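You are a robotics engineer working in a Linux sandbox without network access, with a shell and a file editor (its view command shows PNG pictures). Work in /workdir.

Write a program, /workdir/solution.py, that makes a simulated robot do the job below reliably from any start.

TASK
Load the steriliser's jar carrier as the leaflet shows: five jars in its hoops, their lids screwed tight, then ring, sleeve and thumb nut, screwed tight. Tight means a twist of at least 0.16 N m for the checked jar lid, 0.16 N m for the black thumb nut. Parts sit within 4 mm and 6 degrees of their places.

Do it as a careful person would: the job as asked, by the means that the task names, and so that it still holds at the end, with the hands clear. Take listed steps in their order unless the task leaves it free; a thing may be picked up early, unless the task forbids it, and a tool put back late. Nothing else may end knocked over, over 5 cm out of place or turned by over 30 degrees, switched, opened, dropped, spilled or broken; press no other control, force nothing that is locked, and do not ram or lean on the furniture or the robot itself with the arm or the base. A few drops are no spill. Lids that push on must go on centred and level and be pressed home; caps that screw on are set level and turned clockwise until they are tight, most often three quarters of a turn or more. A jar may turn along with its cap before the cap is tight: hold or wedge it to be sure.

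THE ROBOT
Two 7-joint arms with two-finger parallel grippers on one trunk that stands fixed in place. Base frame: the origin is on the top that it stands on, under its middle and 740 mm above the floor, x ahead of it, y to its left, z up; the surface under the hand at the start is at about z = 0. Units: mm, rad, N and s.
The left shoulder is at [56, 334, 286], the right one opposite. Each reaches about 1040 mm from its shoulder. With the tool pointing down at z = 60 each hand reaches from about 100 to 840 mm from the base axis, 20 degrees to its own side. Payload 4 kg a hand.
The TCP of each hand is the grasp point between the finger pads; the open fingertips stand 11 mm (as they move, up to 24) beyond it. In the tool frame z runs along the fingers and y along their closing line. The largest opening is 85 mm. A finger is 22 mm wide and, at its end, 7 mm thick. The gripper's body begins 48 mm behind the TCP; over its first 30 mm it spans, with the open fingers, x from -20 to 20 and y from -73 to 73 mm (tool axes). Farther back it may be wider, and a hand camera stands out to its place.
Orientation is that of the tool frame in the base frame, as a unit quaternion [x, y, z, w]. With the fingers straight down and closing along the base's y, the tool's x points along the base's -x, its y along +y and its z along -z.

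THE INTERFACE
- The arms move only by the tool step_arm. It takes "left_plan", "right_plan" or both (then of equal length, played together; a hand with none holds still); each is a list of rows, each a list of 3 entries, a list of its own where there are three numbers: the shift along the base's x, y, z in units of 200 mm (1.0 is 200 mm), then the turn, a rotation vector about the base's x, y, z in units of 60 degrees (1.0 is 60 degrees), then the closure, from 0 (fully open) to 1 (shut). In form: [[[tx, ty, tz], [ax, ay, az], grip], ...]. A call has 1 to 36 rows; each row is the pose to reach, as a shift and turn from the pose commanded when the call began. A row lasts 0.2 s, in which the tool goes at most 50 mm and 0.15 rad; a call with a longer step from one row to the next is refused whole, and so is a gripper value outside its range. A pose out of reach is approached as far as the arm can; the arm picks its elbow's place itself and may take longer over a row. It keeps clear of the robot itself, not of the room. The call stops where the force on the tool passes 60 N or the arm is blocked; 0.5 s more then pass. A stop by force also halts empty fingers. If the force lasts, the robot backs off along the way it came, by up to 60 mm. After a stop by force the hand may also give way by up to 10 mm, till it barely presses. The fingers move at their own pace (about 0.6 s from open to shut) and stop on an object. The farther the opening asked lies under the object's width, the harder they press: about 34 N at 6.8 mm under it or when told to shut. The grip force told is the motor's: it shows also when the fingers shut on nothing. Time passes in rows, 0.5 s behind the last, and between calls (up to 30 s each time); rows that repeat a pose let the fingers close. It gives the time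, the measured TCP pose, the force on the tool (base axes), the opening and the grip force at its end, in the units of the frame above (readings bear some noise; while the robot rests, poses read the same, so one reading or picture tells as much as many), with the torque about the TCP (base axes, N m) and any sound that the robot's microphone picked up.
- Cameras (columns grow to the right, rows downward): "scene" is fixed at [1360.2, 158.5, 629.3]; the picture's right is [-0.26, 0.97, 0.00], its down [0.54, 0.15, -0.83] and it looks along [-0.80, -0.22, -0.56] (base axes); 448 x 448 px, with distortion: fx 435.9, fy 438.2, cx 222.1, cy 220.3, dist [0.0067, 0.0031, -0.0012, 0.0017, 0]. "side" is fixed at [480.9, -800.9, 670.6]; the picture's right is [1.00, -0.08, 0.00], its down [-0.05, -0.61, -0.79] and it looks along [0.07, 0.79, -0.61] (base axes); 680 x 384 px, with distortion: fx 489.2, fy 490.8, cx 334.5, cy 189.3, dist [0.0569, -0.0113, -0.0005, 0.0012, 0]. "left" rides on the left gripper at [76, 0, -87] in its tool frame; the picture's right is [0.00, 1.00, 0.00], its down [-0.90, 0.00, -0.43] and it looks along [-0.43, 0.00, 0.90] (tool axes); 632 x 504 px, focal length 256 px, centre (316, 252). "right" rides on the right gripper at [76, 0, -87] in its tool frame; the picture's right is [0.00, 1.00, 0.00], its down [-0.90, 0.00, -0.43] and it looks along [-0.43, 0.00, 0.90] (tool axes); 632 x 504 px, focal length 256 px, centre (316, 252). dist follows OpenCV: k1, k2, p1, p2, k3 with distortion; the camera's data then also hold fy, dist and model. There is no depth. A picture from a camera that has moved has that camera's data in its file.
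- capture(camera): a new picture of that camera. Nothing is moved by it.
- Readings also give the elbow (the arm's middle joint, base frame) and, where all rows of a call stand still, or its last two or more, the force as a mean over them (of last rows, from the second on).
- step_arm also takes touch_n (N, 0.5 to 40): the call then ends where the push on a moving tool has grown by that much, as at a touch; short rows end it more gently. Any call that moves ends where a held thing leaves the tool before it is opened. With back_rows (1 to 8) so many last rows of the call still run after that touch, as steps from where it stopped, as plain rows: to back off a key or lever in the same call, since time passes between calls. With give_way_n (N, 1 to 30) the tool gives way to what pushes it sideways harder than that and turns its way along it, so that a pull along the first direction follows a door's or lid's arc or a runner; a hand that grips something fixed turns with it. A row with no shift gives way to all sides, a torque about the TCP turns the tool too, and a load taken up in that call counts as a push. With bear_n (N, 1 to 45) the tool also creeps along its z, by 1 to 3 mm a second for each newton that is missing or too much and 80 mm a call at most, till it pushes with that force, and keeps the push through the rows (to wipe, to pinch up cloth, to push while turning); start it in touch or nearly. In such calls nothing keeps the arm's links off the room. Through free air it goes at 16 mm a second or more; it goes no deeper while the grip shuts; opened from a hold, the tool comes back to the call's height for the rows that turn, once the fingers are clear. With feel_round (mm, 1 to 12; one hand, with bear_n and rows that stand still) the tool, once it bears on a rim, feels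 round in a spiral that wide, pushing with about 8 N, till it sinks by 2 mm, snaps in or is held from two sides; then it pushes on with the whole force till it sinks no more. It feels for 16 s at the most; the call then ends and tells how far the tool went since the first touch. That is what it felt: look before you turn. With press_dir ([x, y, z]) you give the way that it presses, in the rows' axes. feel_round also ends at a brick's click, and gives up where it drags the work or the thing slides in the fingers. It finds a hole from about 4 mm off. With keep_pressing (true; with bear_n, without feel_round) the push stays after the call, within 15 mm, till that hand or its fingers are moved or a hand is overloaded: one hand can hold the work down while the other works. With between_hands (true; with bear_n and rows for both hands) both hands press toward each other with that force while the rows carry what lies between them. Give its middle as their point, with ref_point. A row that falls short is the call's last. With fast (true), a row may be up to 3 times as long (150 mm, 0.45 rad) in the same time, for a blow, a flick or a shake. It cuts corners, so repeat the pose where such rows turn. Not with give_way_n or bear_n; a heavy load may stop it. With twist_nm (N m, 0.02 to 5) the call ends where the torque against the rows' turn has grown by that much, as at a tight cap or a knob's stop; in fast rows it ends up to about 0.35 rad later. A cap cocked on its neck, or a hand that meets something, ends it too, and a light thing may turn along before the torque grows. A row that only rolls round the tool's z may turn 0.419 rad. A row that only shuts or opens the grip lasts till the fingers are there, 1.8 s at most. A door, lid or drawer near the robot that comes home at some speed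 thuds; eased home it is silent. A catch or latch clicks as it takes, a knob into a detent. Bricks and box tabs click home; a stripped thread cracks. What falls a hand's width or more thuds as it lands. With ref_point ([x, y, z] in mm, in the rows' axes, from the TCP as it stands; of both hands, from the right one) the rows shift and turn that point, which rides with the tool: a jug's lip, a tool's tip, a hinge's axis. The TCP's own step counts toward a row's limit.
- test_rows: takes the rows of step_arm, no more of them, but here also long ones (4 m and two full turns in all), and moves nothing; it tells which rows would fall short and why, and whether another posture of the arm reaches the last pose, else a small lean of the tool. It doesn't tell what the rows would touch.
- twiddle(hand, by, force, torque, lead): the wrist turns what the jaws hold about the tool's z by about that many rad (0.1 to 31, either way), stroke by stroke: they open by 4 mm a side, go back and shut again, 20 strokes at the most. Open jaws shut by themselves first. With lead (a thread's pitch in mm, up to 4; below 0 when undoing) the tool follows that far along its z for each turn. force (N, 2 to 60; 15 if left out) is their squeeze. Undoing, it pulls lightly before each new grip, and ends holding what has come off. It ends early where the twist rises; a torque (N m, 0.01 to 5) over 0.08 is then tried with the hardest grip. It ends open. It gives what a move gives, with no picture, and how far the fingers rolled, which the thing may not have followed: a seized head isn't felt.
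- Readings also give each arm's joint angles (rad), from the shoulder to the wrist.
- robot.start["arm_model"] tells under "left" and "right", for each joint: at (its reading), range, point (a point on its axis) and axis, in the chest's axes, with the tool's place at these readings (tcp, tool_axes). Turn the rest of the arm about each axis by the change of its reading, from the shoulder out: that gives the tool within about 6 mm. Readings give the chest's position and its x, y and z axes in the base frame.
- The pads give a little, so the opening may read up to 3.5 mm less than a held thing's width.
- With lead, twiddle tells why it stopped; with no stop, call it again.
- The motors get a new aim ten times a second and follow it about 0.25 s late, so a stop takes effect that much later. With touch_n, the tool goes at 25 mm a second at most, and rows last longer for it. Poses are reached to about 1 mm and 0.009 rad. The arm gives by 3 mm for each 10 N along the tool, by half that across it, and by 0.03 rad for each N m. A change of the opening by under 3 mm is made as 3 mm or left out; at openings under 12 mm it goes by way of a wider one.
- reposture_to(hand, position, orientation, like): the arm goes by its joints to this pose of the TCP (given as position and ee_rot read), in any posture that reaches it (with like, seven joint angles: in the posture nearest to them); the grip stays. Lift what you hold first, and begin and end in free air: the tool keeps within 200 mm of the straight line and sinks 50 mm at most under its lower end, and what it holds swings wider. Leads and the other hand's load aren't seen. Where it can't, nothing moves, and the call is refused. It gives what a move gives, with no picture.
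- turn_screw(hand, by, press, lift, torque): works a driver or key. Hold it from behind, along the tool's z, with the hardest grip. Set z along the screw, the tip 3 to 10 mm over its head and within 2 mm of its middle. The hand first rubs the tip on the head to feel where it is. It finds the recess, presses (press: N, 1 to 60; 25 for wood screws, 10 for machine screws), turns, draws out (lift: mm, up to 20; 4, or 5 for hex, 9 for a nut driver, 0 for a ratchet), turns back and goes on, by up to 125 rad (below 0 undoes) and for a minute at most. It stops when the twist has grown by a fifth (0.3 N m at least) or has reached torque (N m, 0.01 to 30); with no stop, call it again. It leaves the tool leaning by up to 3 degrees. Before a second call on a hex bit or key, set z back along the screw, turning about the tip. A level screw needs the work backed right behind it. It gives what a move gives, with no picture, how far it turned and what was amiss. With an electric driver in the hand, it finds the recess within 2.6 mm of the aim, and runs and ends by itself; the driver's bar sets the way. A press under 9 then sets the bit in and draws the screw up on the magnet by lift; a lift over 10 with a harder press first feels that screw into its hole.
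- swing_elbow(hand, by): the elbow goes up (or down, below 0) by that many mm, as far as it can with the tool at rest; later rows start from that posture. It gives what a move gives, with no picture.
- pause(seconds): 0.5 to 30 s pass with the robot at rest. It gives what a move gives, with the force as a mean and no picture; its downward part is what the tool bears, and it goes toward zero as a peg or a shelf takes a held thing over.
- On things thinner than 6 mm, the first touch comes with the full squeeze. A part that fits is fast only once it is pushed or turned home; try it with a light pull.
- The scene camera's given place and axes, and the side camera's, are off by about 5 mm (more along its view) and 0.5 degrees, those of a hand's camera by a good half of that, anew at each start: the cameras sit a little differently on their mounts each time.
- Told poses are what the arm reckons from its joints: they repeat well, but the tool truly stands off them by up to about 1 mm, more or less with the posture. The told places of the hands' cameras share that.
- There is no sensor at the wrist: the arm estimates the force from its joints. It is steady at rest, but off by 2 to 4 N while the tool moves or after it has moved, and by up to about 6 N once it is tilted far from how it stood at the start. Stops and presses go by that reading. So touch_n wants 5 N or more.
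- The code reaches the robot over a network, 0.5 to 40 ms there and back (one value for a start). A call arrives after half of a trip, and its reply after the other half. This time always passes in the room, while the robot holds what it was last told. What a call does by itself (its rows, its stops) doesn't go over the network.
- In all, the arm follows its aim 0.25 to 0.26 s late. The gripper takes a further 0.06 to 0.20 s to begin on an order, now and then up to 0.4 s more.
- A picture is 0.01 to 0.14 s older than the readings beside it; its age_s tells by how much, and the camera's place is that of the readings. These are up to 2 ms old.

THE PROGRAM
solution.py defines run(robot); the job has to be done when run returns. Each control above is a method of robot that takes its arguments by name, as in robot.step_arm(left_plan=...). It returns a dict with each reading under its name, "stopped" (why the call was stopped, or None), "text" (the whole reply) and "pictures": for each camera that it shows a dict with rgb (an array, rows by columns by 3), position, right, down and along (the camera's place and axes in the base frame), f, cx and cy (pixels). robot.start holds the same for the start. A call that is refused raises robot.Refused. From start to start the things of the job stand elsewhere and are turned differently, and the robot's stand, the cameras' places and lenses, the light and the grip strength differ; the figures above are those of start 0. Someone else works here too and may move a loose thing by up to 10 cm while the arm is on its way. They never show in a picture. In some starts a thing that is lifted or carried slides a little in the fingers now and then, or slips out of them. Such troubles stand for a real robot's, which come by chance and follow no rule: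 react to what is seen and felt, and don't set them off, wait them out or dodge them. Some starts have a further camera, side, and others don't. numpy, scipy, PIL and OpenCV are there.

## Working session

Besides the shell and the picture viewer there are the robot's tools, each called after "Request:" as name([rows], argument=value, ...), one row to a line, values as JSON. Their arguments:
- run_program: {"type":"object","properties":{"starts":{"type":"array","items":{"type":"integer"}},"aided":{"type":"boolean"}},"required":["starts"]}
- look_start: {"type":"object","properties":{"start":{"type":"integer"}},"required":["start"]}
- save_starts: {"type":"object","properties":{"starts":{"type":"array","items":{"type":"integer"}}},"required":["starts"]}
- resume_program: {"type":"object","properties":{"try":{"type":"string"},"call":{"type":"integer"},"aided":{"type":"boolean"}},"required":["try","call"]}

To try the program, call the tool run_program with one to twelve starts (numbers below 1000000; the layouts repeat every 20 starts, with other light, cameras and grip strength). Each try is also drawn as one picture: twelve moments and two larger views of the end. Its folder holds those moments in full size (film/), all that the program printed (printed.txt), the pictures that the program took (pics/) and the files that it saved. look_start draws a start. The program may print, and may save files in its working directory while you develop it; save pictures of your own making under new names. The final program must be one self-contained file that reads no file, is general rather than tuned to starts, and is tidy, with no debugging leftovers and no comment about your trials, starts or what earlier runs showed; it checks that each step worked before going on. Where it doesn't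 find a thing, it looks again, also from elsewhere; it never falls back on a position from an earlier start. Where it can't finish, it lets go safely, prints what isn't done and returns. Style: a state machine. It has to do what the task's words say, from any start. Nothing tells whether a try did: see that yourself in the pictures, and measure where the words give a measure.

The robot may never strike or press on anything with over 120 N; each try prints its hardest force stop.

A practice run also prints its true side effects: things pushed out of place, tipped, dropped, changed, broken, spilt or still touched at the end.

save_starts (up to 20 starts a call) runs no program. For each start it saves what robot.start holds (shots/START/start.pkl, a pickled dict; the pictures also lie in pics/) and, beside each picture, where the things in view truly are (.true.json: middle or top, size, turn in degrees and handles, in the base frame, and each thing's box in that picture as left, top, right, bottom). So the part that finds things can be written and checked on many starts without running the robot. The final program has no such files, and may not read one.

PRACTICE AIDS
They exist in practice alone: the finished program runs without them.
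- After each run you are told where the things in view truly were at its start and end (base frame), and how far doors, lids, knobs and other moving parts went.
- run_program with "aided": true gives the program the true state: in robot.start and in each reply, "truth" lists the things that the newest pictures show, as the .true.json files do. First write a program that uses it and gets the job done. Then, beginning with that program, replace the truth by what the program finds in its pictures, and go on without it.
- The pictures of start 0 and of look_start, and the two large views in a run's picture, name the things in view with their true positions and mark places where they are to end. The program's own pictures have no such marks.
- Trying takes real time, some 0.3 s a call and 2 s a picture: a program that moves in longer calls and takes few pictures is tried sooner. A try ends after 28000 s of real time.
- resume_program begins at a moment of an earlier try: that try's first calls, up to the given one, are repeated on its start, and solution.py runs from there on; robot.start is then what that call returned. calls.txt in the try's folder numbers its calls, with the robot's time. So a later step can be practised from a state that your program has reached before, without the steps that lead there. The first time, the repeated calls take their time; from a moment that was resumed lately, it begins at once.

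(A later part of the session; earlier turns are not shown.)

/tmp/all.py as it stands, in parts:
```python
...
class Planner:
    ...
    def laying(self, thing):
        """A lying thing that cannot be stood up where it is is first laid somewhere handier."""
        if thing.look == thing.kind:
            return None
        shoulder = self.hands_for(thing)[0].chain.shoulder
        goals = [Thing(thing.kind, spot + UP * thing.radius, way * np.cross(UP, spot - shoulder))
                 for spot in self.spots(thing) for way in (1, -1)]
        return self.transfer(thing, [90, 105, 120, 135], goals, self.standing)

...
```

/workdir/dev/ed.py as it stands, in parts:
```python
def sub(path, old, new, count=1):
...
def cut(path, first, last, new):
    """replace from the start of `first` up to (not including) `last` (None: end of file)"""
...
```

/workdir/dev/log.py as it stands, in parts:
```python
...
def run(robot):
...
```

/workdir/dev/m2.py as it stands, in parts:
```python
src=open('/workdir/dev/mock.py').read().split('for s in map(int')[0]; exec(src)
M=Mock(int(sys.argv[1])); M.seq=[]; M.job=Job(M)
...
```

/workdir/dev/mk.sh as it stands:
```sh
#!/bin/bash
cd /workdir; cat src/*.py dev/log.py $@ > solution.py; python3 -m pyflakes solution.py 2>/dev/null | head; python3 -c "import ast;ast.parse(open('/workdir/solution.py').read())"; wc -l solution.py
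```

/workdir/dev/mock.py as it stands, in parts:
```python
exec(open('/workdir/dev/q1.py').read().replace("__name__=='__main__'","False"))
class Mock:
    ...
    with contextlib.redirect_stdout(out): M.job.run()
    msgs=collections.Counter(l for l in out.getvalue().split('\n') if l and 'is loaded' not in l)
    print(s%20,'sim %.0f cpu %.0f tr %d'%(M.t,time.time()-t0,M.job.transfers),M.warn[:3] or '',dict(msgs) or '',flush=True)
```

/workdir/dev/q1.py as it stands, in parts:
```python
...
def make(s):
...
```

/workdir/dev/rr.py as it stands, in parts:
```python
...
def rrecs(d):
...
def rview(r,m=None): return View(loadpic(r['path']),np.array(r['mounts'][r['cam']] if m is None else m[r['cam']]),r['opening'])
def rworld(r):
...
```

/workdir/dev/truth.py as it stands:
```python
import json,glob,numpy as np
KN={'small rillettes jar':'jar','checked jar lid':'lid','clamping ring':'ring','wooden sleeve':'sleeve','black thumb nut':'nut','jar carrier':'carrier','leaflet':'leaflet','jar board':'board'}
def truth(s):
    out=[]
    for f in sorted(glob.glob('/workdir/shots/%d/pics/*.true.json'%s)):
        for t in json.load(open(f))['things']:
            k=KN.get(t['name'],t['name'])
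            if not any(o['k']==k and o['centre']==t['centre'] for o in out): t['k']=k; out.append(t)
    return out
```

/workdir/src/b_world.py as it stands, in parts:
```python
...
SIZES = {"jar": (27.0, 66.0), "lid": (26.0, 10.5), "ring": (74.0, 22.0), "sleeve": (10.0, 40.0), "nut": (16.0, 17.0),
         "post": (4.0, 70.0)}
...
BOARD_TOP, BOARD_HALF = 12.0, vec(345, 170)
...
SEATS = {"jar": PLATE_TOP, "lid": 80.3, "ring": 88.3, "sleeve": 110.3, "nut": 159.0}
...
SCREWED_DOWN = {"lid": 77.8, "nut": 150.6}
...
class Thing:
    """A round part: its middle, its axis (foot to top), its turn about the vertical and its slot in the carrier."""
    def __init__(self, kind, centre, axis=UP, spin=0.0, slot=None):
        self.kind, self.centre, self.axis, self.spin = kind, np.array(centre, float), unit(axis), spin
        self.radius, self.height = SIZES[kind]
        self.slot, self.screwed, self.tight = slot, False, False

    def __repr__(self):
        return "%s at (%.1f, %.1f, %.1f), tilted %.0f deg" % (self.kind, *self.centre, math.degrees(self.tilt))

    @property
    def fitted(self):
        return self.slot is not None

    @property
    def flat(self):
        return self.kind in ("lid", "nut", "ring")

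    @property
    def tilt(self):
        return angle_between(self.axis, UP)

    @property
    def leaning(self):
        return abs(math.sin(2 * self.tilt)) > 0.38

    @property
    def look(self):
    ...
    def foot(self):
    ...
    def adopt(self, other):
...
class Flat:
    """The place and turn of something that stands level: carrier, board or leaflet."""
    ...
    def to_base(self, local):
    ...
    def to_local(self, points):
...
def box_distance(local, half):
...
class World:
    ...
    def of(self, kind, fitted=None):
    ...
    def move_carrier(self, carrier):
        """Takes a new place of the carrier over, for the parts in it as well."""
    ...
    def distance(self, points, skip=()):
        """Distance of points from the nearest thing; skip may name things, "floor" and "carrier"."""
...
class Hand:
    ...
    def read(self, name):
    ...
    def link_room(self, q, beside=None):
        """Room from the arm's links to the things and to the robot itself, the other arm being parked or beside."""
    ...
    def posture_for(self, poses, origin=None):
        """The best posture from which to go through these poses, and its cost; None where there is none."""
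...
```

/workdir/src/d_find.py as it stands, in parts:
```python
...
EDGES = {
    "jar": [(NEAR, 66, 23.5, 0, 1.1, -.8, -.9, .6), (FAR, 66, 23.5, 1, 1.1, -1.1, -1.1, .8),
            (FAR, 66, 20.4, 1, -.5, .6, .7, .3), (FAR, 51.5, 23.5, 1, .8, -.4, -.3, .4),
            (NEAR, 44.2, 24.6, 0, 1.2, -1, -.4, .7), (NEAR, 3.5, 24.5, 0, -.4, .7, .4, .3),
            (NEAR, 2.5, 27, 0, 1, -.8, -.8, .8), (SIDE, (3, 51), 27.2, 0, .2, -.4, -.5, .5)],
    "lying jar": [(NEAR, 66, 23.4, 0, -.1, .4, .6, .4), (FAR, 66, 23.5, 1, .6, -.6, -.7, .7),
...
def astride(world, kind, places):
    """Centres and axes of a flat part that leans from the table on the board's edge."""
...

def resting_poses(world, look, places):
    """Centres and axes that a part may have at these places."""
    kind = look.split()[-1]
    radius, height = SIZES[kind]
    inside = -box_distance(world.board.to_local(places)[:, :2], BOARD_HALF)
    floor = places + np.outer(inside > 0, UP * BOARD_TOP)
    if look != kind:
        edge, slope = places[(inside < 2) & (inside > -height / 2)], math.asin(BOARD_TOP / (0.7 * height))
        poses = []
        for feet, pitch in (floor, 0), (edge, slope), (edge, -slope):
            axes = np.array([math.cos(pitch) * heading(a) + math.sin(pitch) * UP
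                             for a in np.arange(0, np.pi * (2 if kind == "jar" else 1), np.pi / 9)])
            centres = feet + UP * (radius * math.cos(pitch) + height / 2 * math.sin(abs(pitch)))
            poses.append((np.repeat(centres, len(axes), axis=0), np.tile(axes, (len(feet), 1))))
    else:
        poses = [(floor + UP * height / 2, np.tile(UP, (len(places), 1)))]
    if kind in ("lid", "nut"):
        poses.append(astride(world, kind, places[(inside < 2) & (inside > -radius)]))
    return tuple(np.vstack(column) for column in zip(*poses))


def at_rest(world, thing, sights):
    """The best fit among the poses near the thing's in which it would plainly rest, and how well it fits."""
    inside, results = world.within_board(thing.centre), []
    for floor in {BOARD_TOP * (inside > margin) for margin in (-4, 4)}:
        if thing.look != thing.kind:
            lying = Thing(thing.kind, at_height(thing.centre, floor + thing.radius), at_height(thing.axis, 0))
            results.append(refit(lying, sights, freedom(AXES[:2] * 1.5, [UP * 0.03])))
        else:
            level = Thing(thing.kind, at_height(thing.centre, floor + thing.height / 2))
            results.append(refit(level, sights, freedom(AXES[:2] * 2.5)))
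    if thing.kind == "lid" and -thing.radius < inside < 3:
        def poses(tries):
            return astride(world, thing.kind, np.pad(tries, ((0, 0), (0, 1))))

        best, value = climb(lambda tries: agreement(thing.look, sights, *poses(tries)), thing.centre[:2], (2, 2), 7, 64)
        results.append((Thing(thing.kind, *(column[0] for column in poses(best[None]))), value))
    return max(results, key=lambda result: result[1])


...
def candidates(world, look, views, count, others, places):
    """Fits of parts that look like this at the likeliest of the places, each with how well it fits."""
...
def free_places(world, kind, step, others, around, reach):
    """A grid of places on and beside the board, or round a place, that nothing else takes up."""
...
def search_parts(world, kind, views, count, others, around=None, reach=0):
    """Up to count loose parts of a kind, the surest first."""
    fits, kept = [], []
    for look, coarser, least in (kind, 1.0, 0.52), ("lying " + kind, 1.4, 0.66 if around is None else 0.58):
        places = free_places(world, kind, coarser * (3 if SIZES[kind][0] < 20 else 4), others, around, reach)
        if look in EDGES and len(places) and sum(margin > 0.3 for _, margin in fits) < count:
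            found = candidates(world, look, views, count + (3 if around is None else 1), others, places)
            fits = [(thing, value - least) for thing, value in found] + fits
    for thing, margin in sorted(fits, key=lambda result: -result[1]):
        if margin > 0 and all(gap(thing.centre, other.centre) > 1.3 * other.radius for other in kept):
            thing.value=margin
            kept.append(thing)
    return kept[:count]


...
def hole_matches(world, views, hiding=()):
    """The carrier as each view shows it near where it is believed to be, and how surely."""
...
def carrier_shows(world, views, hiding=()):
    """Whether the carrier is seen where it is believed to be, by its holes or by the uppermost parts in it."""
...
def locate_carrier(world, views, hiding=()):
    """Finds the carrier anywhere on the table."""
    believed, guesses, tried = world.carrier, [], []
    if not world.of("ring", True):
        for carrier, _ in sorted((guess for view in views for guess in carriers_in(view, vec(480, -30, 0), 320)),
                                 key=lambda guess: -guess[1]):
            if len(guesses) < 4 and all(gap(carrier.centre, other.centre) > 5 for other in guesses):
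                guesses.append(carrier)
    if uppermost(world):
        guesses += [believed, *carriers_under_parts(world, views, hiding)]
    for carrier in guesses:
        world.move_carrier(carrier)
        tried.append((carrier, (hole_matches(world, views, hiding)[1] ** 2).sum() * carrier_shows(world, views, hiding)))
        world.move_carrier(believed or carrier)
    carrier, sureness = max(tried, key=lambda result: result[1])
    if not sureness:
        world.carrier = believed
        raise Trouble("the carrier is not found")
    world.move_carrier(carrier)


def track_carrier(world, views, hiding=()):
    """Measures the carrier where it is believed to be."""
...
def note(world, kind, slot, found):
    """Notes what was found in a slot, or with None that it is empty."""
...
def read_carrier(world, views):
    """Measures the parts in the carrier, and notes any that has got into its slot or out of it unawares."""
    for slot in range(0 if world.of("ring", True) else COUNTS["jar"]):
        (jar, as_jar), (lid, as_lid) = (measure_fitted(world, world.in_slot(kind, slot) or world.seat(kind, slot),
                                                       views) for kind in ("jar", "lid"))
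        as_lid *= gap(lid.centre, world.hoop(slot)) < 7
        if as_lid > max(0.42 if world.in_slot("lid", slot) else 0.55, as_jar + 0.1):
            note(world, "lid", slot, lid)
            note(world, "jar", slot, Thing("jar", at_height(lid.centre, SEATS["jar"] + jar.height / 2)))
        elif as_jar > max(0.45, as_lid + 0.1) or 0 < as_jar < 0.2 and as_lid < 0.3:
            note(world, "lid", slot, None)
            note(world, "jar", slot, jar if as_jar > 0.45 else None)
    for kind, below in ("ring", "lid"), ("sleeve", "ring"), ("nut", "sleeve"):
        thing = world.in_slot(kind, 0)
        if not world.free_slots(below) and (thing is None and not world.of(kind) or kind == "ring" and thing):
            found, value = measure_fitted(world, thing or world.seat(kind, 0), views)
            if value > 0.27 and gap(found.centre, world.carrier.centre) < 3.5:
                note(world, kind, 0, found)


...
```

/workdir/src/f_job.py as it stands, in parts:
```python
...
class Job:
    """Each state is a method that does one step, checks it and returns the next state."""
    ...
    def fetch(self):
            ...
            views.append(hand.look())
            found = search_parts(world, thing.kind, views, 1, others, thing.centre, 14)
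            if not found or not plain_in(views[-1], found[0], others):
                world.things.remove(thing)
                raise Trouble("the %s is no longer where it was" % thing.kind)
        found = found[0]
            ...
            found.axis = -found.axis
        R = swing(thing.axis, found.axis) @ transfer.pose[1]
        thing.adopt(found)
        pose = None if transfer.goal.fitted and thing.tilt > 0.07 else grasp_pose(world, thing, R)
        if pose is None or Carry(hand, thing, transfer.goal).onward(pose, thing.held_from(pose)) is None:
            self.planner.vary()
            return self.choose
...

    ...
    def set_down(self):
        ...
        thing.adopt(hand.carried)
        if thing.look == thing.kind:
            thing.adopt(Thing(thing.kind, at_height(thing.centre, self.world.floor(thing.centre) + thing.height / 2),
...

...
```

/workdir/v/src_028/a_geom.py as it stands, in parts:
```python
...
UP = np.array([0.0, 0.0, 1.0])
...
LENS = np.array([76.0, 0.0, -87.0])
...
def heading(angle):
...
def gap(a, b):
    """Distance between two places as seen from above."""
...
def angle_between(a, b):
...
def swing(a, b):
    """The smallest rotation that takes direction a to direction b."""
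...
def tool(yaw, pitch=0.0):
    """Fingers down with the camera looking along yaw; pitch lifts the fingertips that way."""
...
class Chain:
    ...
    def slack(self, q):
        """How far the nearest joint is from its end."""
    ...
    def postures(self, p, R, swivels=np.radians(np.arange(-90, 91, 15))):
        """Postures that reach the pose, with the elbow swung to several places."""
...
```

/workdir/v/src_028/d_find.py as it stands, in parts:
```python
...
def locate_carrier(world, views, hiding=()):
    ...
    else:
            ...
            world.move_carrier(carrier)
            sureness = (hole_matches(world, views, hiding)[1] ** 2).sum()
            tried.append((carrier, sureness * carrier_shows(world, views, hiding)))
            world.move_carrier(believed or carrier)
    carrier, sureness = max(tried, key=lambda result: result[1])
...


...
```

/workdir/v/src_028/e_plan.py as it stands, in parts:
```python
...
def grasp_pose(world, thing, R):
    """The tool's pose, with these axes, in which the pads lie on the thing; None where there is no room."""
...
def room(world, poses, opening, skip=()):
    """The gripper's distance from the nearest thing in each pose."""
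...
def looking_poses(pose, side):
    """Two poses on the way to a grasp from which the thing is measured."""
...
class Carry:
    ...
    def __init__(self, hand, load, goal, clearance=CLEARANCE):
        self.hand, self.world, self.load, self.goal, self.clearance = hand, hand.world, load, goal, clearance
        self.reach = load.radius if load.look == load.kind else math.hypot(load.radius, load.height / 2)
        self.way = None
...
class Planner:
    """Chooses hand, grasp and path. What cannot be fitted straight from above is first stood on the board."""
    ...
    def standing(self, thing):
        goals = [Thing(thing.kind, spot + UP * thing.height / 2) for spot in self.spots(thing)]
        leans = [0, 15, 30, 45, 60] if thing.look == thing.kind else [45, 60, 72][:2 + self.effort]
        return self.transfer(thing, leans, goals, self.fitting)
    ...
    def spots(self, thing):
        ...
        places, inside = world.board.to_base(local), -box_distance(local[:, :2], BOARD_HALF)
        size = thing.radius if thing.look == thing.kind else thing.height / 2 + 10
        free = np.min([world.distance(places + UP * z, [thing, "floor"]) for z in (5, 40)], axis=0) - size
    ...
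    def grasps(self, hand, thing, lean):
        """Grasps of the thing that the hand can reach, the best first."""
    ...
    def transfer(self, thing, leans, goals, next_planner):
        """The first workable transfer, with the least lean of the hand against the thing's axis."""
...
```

View /workdir/v/a.png

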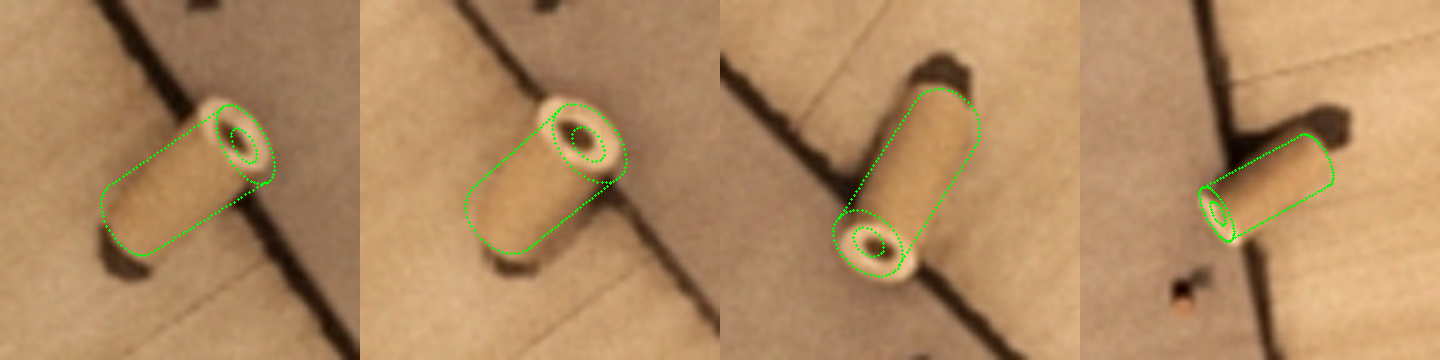

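```bash
cd /workdir; cat > /tmp/e.py <<'E'
exec(open('/workdir/dev/ed.py').read())
cut(B,'''    @property
    def look(self):''','''    @property
    def top(self)''','''    @property
    def lying(self):
        return self.tilt > 0.7 and not self.flat

    @property
    def look(self):
        """The name of its outline; a sleeve with one end raised shows that end as a standing one does."""
        return "lying " + self.kind if self.lying and (self.kind == "jar" or self.tilt > 1.35) else self.kind

''')
for p in D,E,F:
    s=open(p).read()
    s=s.replace('load.radius if load.look == load.kind else math.hypot(load.radius, load.height / 2)','math.hypot(load.radius, load.height / 2) if load.lying else load.radius')
    s=s.replace('[0, 15, 30, 45, 60] if thing.look == thing.kind else [45, 60, 72][:2 + self.effort]','[45, 60, 72][:2 + self.effort] if thing.lying else [0, 15, 30, 45, 60]')
    s=s.replace('thing.radius if thing.look == thing.kind else thing.height / 2 + 10','thing.height / 2 + 10 if thing.lying else thing.radius')
    s=s.replace('thing.look == thing.kind','not thing.lying').replace('thing.look != thing.kind','thing.lying')
    open(p,'w').write(s)
cut(D,'def resting_poses(','def at_rest(','''def lying_poses(kind, feet, slope, sweep):
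    """Centres and axes of a long part that lies over these places, with its top end raised by slope."""
    radius, height = SIZES[kind]
    axes = np.array([math.cos(slope) * heading(a) + math.sin(slope) * UP for a in np.arange(0, sweep, np.pi / 9)])
    centres = feet + UP * (radius * math.cos(slope) + height / 2 * math.sin(abs(slope)))
    return np.repeat(centres, len(axes), axis=0), np.tile(axes, (len(feet), 1))


def resting_poses(world, look, places):
    """Centres and axes that a part may have at these places, on the table, on the board or on the board's edge."""
    kind = look.split()[-1]
    radius, height = SIZES[kind]
    inside = -box_distance(world.board.to_local(places)[:, :2], BOARD_HALF)
    floor = places + np.outer(inside > 0, UP * BOARD_TOP)
    edge = places[(inside < 2) & (inside > -max(radius, height / 2))]
    if look == kind:
        poses = [(floor + UP * height / 2, np.tile(UP, (len(places), 1)))]
    else:
        poses = [lying_poses(kind, floor, 0, 2 * np.pi if kind == "jar" else np.pi)]
    if kind in ("lid", "nut"):
        poses.append(astride(world, kind, edge))
    poses += [lying_poses(kind, edge, slope, 2 * np.pi)
              for slope in {"sleeve": [0.45], "lying jar": [0.26, -0.26]}.get(look, [])]
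    return tuple(np.vstack(column) for column in zip(*poses))


''')
cut(D,'''    for look, coarser, least in''','''    for thing, margin in sorted(fits''','''    least = {False: 0.52, True: 0.66 if around is None else 0.58}
    for look, coarser in (kind, 1.0), ("lying " + kind, 1.4):
        places = free_places(world, kind, coarser * (3 if SIZES[kind][0] < 20 else 4), others, around, reach)
        if look in EDGES and len(places) and sum(margin > 0.3 for _, margin in fits) < count:
            found = candidates(world, look, views, count + (3 if around is None else 1), others, places)
            fits = [(thing, value - least[thing.lying]) for thing, value in found] + fits
''')
sub(D,'''            note(world, "lid", slot, lid)
''','''            lid.centre[2] = np.clip(lid.foot[2], SCREWED_DOWN["lid"], SEATS["lid"]) + lid.height / 2
            note(world, "lid", slot, lid)
''')
E
python3 /tmp/e.py; grep -n "\.look\b" src/*.py | grep -v "look()" | cut -c1-170; (python3 dev/reg2.py 0 028 > /tmp/r0 & python3 dev/reg2.py 1 028 > /tmp/r1; wait) 2>&1 | cut -c1-200; cat /tmp/r0 /tmp/r1 | grep -v "things 13 [0-9]*s$" | cut -c1-200; ls dev
```

```text
src/d_find.py:104:        return agreement(thing.look, sights, *poses(tries), scale) - 0.002 * (tries ** 2).sum(1)
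src/d_find.py:265:        best, value = climb(lambda tries: agreement(thing.look, sights, *poses(tries)), thing.centre[:2], (2, 2), 7, 64)
src/e_plan.py:235:                    if not transfer and thing.look == "lying sleeve":
src/f_job.py:217:        if found.look == "lying sleeve" and found.axis @ thing.axis < 0:
65 44 10 carrier 0.2 things 12 12s
65 61 8 carrier 0.6 things 12 10s
65 76 8 carrier 0.4 things 12 9s
65 93 8 carrier 0.4 things 12 14s
65 108 10 carrier 1.0 things 12 14s
65 120 16 carrier 0.6 things 12 21s
65 136 8 carrier 1.7 things 12 13s
b1.py
b2.py
b3.py
b4.py
c1.py
c2.py
c3.py
c4.py
c5.py
c6.py
c7.py
common.py
crop.py
crop2.py
data.py
ds.py
e1.py
e2.py
e3.py
ed.py
f1.py
force_shift.py
h1.py
h2.py
h3.py
h4.py
h5.py
h6.py
h7.py
h8.py
h9.py
hd.py
held.py
ins.py
k0.py
lf.py
lib.py
log.py
m1.py
m2.py
map.py
mk.sh
mock.py
mont.py
moved.py
off.py
p1.py
p2.py
p3.py
par.sh
q1.py
q2.py
q3.py
reg.py
reg2.py
rel.py
rr.py
sl.sh
t1.py
t2.py
tl.py
tm.py
truth.py
tw.py
undef.py
v1.py
v2.py
v3.py
x10.py
x11.py
x12.py
x13.py
x2.py
x3.py
x4.py
x5.py
x6.py
x7.py
x8.py
x9.py
xa.py
xlib.py
y1.py
```

```bash
cd /workdir; cat > /tmp/e.py <<'E'
exec(open('/workdir/dev/ed.py').read())
sub(F,'''        R = swing(thing.axis, found.axis) @ transfer.pose[1]
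        thing.adopt(found)
        pose = None if transfer.goal.fitted and thing.tilt > 0.07 else grasp_pose(world, thing, R)
''','''        R = swing(thing.axis, found.axis) @ transfer.pose[1]
        as_planned = angle_between(thing.axis, found.axis) < (0.07 if transfer.goal.fitted else 0.5)
        thing.adopt(found)
        pose = grasp_pose(world, thing, R) if as_planned else None
''')
E
python3 /tmp/e.py; cat dev/q1.py | head -30; cat > /tmp/a.py <<'E'
exec(open('/workdir/dev/rr.py').read())
for d,i in ('028_start63',94),('028_start64',61):
    R=rrecs(d); r=R[i]; w=rworld(r); c=r['carried']; th=Thing(c['kind'],c['centre']); b=w.carrier; vs=[rview(r)]
    locate_carrier(w,vs,[th]); print(b,w.carrier); track_carrier(w,vs,[th]); print(w.carrier)
    w=rworld(r); w.move_carrier(Flat(b.centre[0]+40,b.centre[1]-30,b.yaw+.2)); 
    try: locate_carrier(w,vs,[th]); track_carrier(w,vs,[th]); print('moved',w.carrier)
    except Trouble as e: print(e)
E
python3 /tmp/a.py
```

```text
exec(open('/workdir/dev/ds.py').read())
from truth import truth
import types
def setq(H,q,w=None):
    p,R,_,_=H.chain.forward(q); r=dict(H.rig.reading); r[H.side+'_position']=p[0]; r[H.side+'_ee_rot']=Rotation.from_matrix(R[0]).as_quat(); r[H.side+'_joint angles']=np.array(q)
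    if w is not None: r[H.side+'_gripper_width']=w
    H.rig.reading=r; H.aim=H.pose
def make(s):
    w=World(); T=truth(s)
    for t in T:
        f=Flat(*t['centre'][:2],np.radians(t['yaw']))
        if t['k']=='leaflet': w.leaflet=f
        if t['k']=='board': w.board=f; w.pegs=[f.to_base((320,10,0))]
        if t['k']=='carrier': f.yaw+=np.pi/2; w.carrier=f
    for t in T:
        if t['k'] in SIZES:
            th=tthing(t); th.spin=np.radians(t['yaw']+90)
            if t['tilt']>60:
                if th.axis@w.board.centre>th.axis@th.centre: th.axis=-th.axis
                th.centre[2]=th.radius
            elif t['tilt']>3: c,a=astride(w,th.kind,th.centre[None]); th.centre,th.axis=c[0],a[0]
            else: th.centre[2]=(12 if t['foot_top_z'][0]>6 else 0)+th.height/2
            w.things.append(th)
    rig=Rig(types.SimpleNamespace(start=pickle.load(open('/workdir/shots/%d/start.pkl'%s,'rb'))),w)
    for H in rig.hands: setq(H,H.parked)
    return w,rig
if __name__=='__main__':
  for s in map(int,sys.argv[1:]):
    s%=20; w,rig=make(s); P=Planner(rig); line='%d:'%s; T0=time.time()
    for kind in COUNTS:
(503.1, 23.1), turned -10.0 deg (503.1, 23.1), turned -10.0 deg
(502.3, 23.9), turned -10.7 deg
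moved (502.3, 23.9), turned -10.7 deg
(462.4, -10.0), turned -9.1 deg (462.4, -10.0), turned -9.1 deg
(463.6, -10.7), turned -8.6 deg
moved (463.5, -9.9), turned -9.0 deg
```

```bash
cd /workdir; cat dev/par.sh; cat > dev/mock2.py <<'E'
# mock with things leaning on the board's edge at random places
exec(open('/workdir/dev/mock.py').read().replace("if __name__=='__main__':\n  for s in map(int,sys.argv[1:]):\n    t0","if False:\n  for s in []:\n    t0"))
for s in map(int,sys.argv[1:]):
    t0=time.time(); M=Mock(s%20); M.seq=[]; w=M.w; rg=np.random.default_rng(s)
    sl=w.of('sleeve')[0]
    for k in range(200):
        side=rg.integers(4); loc=[(356,rg.uniform(-150,150)),(-356,rg.uniform(-150,150)),(rg.uniform(-320,320),181),(rg.uniform(-320,320),-181)][side]
        p=w.board.to_base((*loc,0)); inw=w.board.yaw+[np.pi,0,-np.pi/2,np.pi/2][side]+rg.uniform(-.4,.4)
        if w.distance((p+UP*20)[None],[sl,'floor'])[0]>45 and gap(p,sl.centre)<220: break
    sl.adopt(Thing('sleeve',p+UP*17.5,np.cos(.45)*heading(inw)+np.sin(.45)*UP)); txt=str(sl)
    M.job=Job(M); out=io.StringIO()
    with contextlib.redirect_stdout(out): M.job.run()
    msgs=collections.Counter(l for l in out.getvalue().split('\n') if l and 'is loaded' not in l)
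    print(s%20,txt,'sim %.0f cpu %.0f tr %d'%(M.t,time.time()-t0,M.job.transfers),M.warn[:3] or '',dict(msgs) or '',flush=True)
E
dev/par.sh dev/mock2.py 2>&1 | cut -c1-220
```

```text
#!/bin/bash
export OMP_NUM_THREADS=1 OPENBLAS_NUM_THREADS=1
python3 $1 $(seq 20 29) > /tmp/a.txt 2>&1 & python3 $1 $(seq 30 39) > /tmp/b.txt 2>&1; wait; cat /tmp/a.txt /tmp/b.txt | sed 's/  */ /g'
0 sleeve at (835.1, 56.1, 17.5), tilted 64 deg sim 979 cpu 32 tr 14 {'Not done: 1 sleeve not fitted, 1 nut not fitted': 1}
1 sleeve at (914.9, 182.5, 17.5), tilted 64 deg sim 942 cpu 39 tr 13 {'Not done: 1 sleeve not fitted, 1 nut not fitted': 1}
2 sleeve at (436.6, 309.4, 17.5), tilted 64 deg sim 836 cpu 28 tr 14 
3 sleeve at (724.2, 306.3, 17.5), tilted 64 deg sim 877 cpu 31 tr 18 
4 sleeve at (767.2, 189.2, 17.5), tilted 64 deg sim 880 cpu 35 tr 17 
5 sleeve at (597.4, 286.4, 17.5), tilted 64 deg sim 912 cpu 34 tr 18 
6 sleeve at (649.6, 226.0, 17.5), tilted 64 deg sim 861 cpu 31 tr 15 
7 sleeve at (640.0, 316.4, 17.5), tilted 64 deg sim 882 cpu 33 tr 16 
8 sleeve at (640.1, 316.4, 17.5), tilted 64 deg sim 948 cpu 35 tr 20 
9 sleeve at (300.8, 196.3, 17.5), tilted 64 deg sim 886 cpu 34 tr 18 
10 sleeve at (776.5, 179.9, 17.5), tilted 64 deg sim 941 cpu 31 tr 19 
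11 sleeve at (640.6, 315.8, 17.5), tilted 64 deg sim 921 cpu 36 tr 18 
12 sleeve at (625.2, 226.0, 17.5), tilted 64 deg sim 874 cpu 36 tr 15 
13 sleeve at (339.0, 245.6, 17.5), tilted 64 deg sim 854 cpu 28 tr 15 
14 sleeve at (776.3, 180.2, 17.5), tilted 64 deg sim 926 cpu 35 tr 17 
15 sleeve at (669.6, 233.0, 17.5), tilted 64 deg sim 868 cpu 28 tr 16 
16 sleeve at (810.7, 145.7, 17.5), tilted 64 deg sim 953 cpu 35 tr 14 {'Not done: 1 sleeve not fitted, 1 nut not fitted': 1}
17 sleeve at (877.3, 149.2, 17.5), tilted 64 deg sim 987 cpu 28 tr 16 {'Not done: 1 sleeve not fitted, 1 nut not fitted': 1}
18 sleeve at (654.8, 301.7, 17.5), tilted 64 deg sim 984 cpu 42 tr 22 
19 sleeve at (665.2, 291.3, 17.5), tilted 64 deg sim 914 cpu 36 tr 17 
```

```bash
cd /workdir; cat > /tmp/e.py <<'E'
exec(open('/workdir/dev/ed.py').read())
sub(E,'[90, 105, 120, 135], goals','[90, 105, 120, 135] + [75, 60, 45] * thing.leaning, goals')
E
python3 /tmp/e.py; export OMP_NUM_THREADS=1; (python3 dev/mock2.py 20 21 & python3 dev/mock2.py 36 37; wait) | cut -c1-200; dev/mk.sh; cat src/*.py > /tmp/all.py; python3 dev/undef.py /tmp/all.py; awk 'length>120{print FILENAME": "FNR}' src/*.py
```

```text
0 sleeve at (835.1, 56.1, 17.5), tilted 64 deg sim 979 cpu 33 tr 14  {'Not done: 1 sleeve not fitted, 1 nut not fitted': 1}
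16 sleeve at (810.7, 145.7, 17.5), tilted 64 deg sim 953 cpu 39 tr 14  {'Not done: 1 sleeve not fitted, 1 nut not fitted': 1}
17 sleeve at (877.3, 149.2, 17.5), tilted 64 deg sim 987 cpu 34 tr 16  {'Not done: 1 sleeve not fitted, 1 nut not fitted': 1}
1 sleeve at (914.9, 182.5, 17.5), tilted 64 deg sim 942 cpu 40 tr 13  {'Not done: 1 sleeve not fitted, 1 nut not fitted': 1}
2372 solution.py
UNDEFINED self in top
unused local outer hand_spheres
unused local inner hand_spheres
unused local elbow link_spheres
unused local wrist link_spheres
unused local foot link_spheres
unused local turn between
unused local grip trace
unused local p trace
unused local R trace
unused local level route
unused local path pieces
unused local y beside_fingers
unused local tip beside_fingers
unused local centre beside
unused local axis beside
unused local radius beside
unused local half beside
unused local holes misses
unused local lens in_sight
unused local sights candidates
unused local least search_parts
unused local shell path
unused local ways clamp
unused local crossed clamp
unused local slant clamp
unused local shoulder laying
unused local yaw hover_over
unused globals {'run', 'Outline'}
unused attrs {'value'}
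undefined attrs set()
src/d_find.py: 458
```

```bash
cd /workdir; cat > /tmp/a.py <<'E'
exec(open('/workdir/dev/q1.py').read().replace("__name__=='__main__'","False"))
w,rig=make(36%20+20); P=Planner(rig); sl=w.of('sleeve')[0]
w.things=[sl]
for place in (810.7,145.7),(835,56),(877,149):
  for pitch in 0,.45:
    inw=w.board.yaw+np.pi
    sl.adopt(Thing('sleeve',(*place,10+17*pitch),np.cos(pitch)*heading(inw)+np.sin(pitch)*UP))
    for P.effort in 0,2:
        print(place,pitch,P.effort,'inward %.0f'%np.degrees(inw),[(l,len(P.grasps(rig.hands[0],sl,l))) for l in (45,60,75,90,105,120,135)],[f(sl) is not None for f in (P.standing,P.laying)])
E
python3 /tmp/a.py
```

```text
Traceback (most recent call last):
  File "/tmp/a.py", line 2, in <module>
    w,rig=make(36%20+20); P=Planner(rig); sl=w.of('sleeve')[0]
          ~~~~^^^^^^^^^^
  File "<string>", line 24, in make
FileNotFoundError: [Errno 2] No such file or directory: '/workdir/shots/36/start.pkl'
```

```bash
cd /workdir; sed -i 's/make(36%20+20)/make(16)/' /tmp/a.py; python3 /tmp/a.py
```

```text
(810.7, 145.7) 0 0 inward 225 [(45, 0), (60, 0), (75, 0), (90, 0), (105, 0), (120, 0), (135, 0)] [False, False]
(810.7, 145.7) 0 2 inward 225 [(45, 0), (60, 0), (75, 0), (90, 0), (105, 0), (120, 0), (135, 0)] [False, False]
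(810.7, 145.7) 0.45 0 inward 225 [(45, 0), (60, 0), (75, 0), (90, 0), (105, 0), (120, 0), (135, 0)] [False, False]
(810.7, 145.7) 0.45 2 inward 225 [(45, 0), (60, 0), (75, 0), (90, 0), (105, 0), (120, 0), (135, 0)] [False, False]
(835, 56) 0 0 inward 225 [(45, 0), (60, 0), (75, 0), (90, 0), (105, 0), (120, 0), (135, 0)] [False, False]
(835, 56) 0 2 inward 225 [(45, 0), (60, 0), (75, 0), (90, 0), (105, 0), (120, 0), (135, 0)] [False, False]
(835, 56) 0.45 0 inward 225 [(45, 0), (60, 0), (75, 0), (90, 0), (105, 0), (120, 0), (135, 0)] [False, False]
(835, 56) 0.45 2 inward 225 [(45, 0), (60, 0), (75, 0), (90, 0), (105, 0), (120, 0), (135, 0)] [False, False]
(877, 149) 0 0 inward 225 [(45, 0), (60, 0), (75, 0), (90, 0), (105, 0), (120, 0), (135, 0)] [False, False]
(877, 149) 0 2 inward 225 [(45, 0), (60, 0), (75, 0), (90, 0), (105, 0), (120, 0), (135, 0)] [False, False]
(877, 149) 0.45 0 inward 225 [(45, 0), (60, 0), (75, 0), (90, 0), (105, 0), (120, 0), (135, 0)] [False, False]
(877, 149) 0.45 2 inward 225 [(45, 0), (60, 0), (75, 0), (90, 0), (105, 0), (120, 0), (135, 0)] [False, False]
```

```bash
cd /workdir; cat > /tmp/a.py <<'E'
exec(open('/workdir/dev/q1.py').read().replace("__name__=='__main__'","False"))
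w,rig=make(16); P=Planner(rig); sl=w.of('sleeve')[0]; H=rig.hands[0]
w.things=[sl]; inw=w.board.yaw+np.pi; pitch=.45
sl.adopt(Thing('sleeve',(810.7,145.7,17.5),np.cos(pitch)*heading(inw)+np.sin(pitch)*UP))
for lean in 0,15,30,45,60,75,90:
  for dy in 0,15,-15,30,-30,180,165,195:
    for sg in 1,-1:
        R=swing(UP,sl.axis)@tool(inw+np.radians(dy),np.radians(sg*lean))
        if R[2,2]>-.3: continue
        pose=grasp_pose(w,sl,R); n=len(H.chain.postures(sl.centre-15*R[:,2],R))
        if n: print(lean*sg,dy,R[:,2].round(2),'seen %.2f'%angle_between(R@(LENS-55*UP),UP),pose is not None,n,pose and H.posture_for(looking_poses(pose,1)+[pose])[1])
E
python3 /tmp/a.py
```

```text
0 0 [ 0.64  0.64 -0.43] seen 0.63 True 13 inf
0 0 [ 0.64  0.64 -0.43] seen 0.63 True 13 inf
0 15 [ 0.64  0.64 -0.43] seen 0.65 False 13 None
0 15 [ 0.64  0.64 -0.43] seen 0.65 False 13 None
0 -15 [ 0.64  0.64 -0.43] seen 0.65 False 13 None
0 -15 [ 0.64  0.64 -0.43] seen 0.65 False 13 None
0 30 [ 0.64  0.64 -0.43] seen 0.72 False 13 None
0 30 [ 0.64  0.64 -0.43] seen 0.72 False 13 None
0 -30 [ 0.64  0.64 -0.43] seen 0.72 False 13 None
0 -30 [ 0.64  0.64 -0.43] seen 0.72 False 13 None
0 180 [ 0.64  0.64 -0.43] seen 1.61 False 13 None
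0 180 [ 0.64  0.64 -0.43] seen 1.61 False 13 None
0 165 [ 0.64  0.64 -0.43] seen 1.60 False 13 None
0 165 [ 0.64  0.64 -0.43] seen 1.60 False 13 None
0 195 [ 0.64  0.64 -0.43] seen 1.60 False 13 None
0 195 [ 0.64  0.64 -0.43] seen 1.60 False 13 None
15 0 [ 0.54  0.54 -0.65] seen 0.37 True 13 inf
15 15 [ 0.59  0.49 -0.65] seen 0.42 False 13 None
15 -15 [ 0.49  0.59 -0.65] seen 0.42 False 13 None
15 30 [ 0.64  0.45 -0.62] seen 0.55 False 13 None
15 -30 [ 0.45  0.64 -0.62] seen 0.55 False 13 None
-15 180 [ 0.54  0.54 -0.65] seen 1.35 True 13 inf
-15 165 [ 0.49  0.59 -0.65] seen 1.34 False 13 None
-15 195 [ 0.59  0.49 -0.65] seen 1.34 False 13 None
30 0 [ 0.4   0.4  -0.83] seen 0.11 True 13 inf
30 15 [ 0.49  0.31 -0.81] seen 0.25 False 13 None
30 30 [ 0.6   0.24 -0.77] seen 0.47 False 13 None
-30 180 [ 0.4   0.4  -0.83] seen 1.09 True 13 inf
-30 195 [ 0.49  0.31 -0.81] seen 1.09 False 13 None
45 0 [ 0.23  0.23 -0.94] seen 0.16 True 13 inf
45 15 [ 0.37  0.11 -0.92] seen 0.29 False 13 None
45 30 [ 0.51  0.01 -0.86] seen 0.51 False 13 None
-45 180 [ 0.23  0.23 -0.94] seen 0.83 True 13 inf
-45 195 [ 0.37  0.11 -0.92] seen 0.84 False 13 None
60 15 [ 0.22 -0.1  -0.97] seen 0.49 False 13 None
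60 30 [ 0.39 -0.22 -0.89] seen 0.65 False 13 None
-60 195 [ 0.22 -0.1  -0.97] seen 0.59 False 13 None
75 30 [ 0.25 -0.43 -0.87] seen 0.85 False 13 None
90 30 [ 0.09 -0.62 -0.78] seen 1.07 False 13 None
```

```bash
cd /workdir; cat >> /tmp/a.py <<'E'
print('----',w.leaflet)
for lean in 15,30,45:
    R=swing(UP,sl.axis)@tool(inw,np.radians(lean)); pose=grasp_pose(w,sl,R)
    for side in 1,-1:
        ps=looking_poses(pose,side)+[pose]; out=[]
        for p in ps:
            q=H.chain.postures(*p); out.append((len(q),H.link_room(q).max().round() if len(q) else None,q[:,3].max().round(2) if len(q) else None,H.chain.slack(q).max().round(2) if len(q) else None))
        print(lean,side,[tuple(map(lambda x:x and float(x),o)) for o in out],room(w,ps[:2],40).round(),H.posture_for(ps)[1])
E
python3 /tmp/a.py | sed -n '/----/,$p'
```

```text
---- (293.0, 232.0), turned 45.0 deg
15 1 [(13.0, -8.0, 0.57, 0.53), (13.0, 3.0, 0.89, 0.85), (13.0, -6.0, 0.82, 0.78)] [70. 34.] inf
15 -1 [(13.0, 23.0, 1.18, 1.09), (13.0, 3.0, 0.89, 0.85), (13.0, -6.0, 0.82, 0.78)] [70. 34.] inf
30 1 [(13.0, -8.0, 0.3, 0.27), (13.0, 10.0, 0.76, 0.73), (13.0, np.float64(-0.0), 0.71, 0.67)] [92. 39.] inf
30 -1 [(13.0, 32.0, 1.06, 1.02), (13.0, 10.0, 0.76, 0.73), (13.0, np.float64(-0.0), 0.71, 0.67)] [92. 39.] inf
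45 1 [(0, None, None, None), (13.0, 2.0, 0.42, 0.39), (13.0, -7.0, 0.39, 0.36)] [92. 39.] inf
45 -1 [(13.0, 31.0, 0.8, 0.75), (13.0, 2.0, 0.42, 0.39), (13.0, -7.0, 0.39, 0.36)] [92. 39.] inf
```

```bash
cd /workdir; cat > /tmp/e.py <<'E'
exec(open('/workdir/dev/ed.py').read())
sub(D,'''        tried.append((carrier, (hole_matches(world, views, hiding)[1] ** 2).sum() * carrier_shows(world, views, hiding)))
''','''        sureness = (hole_matches(world, views, hiding)[1] ** 2).sum()
        tried.append((carrier, sureness * carrier_shows(world, views, hiding)))
''')
E
python3 /tmp/e.py; dev/mk.sh; df -h /workdir | tail -1
```

```text
2373 solution.py
/dev/vda        252G  3.0G   79G   4% /
```

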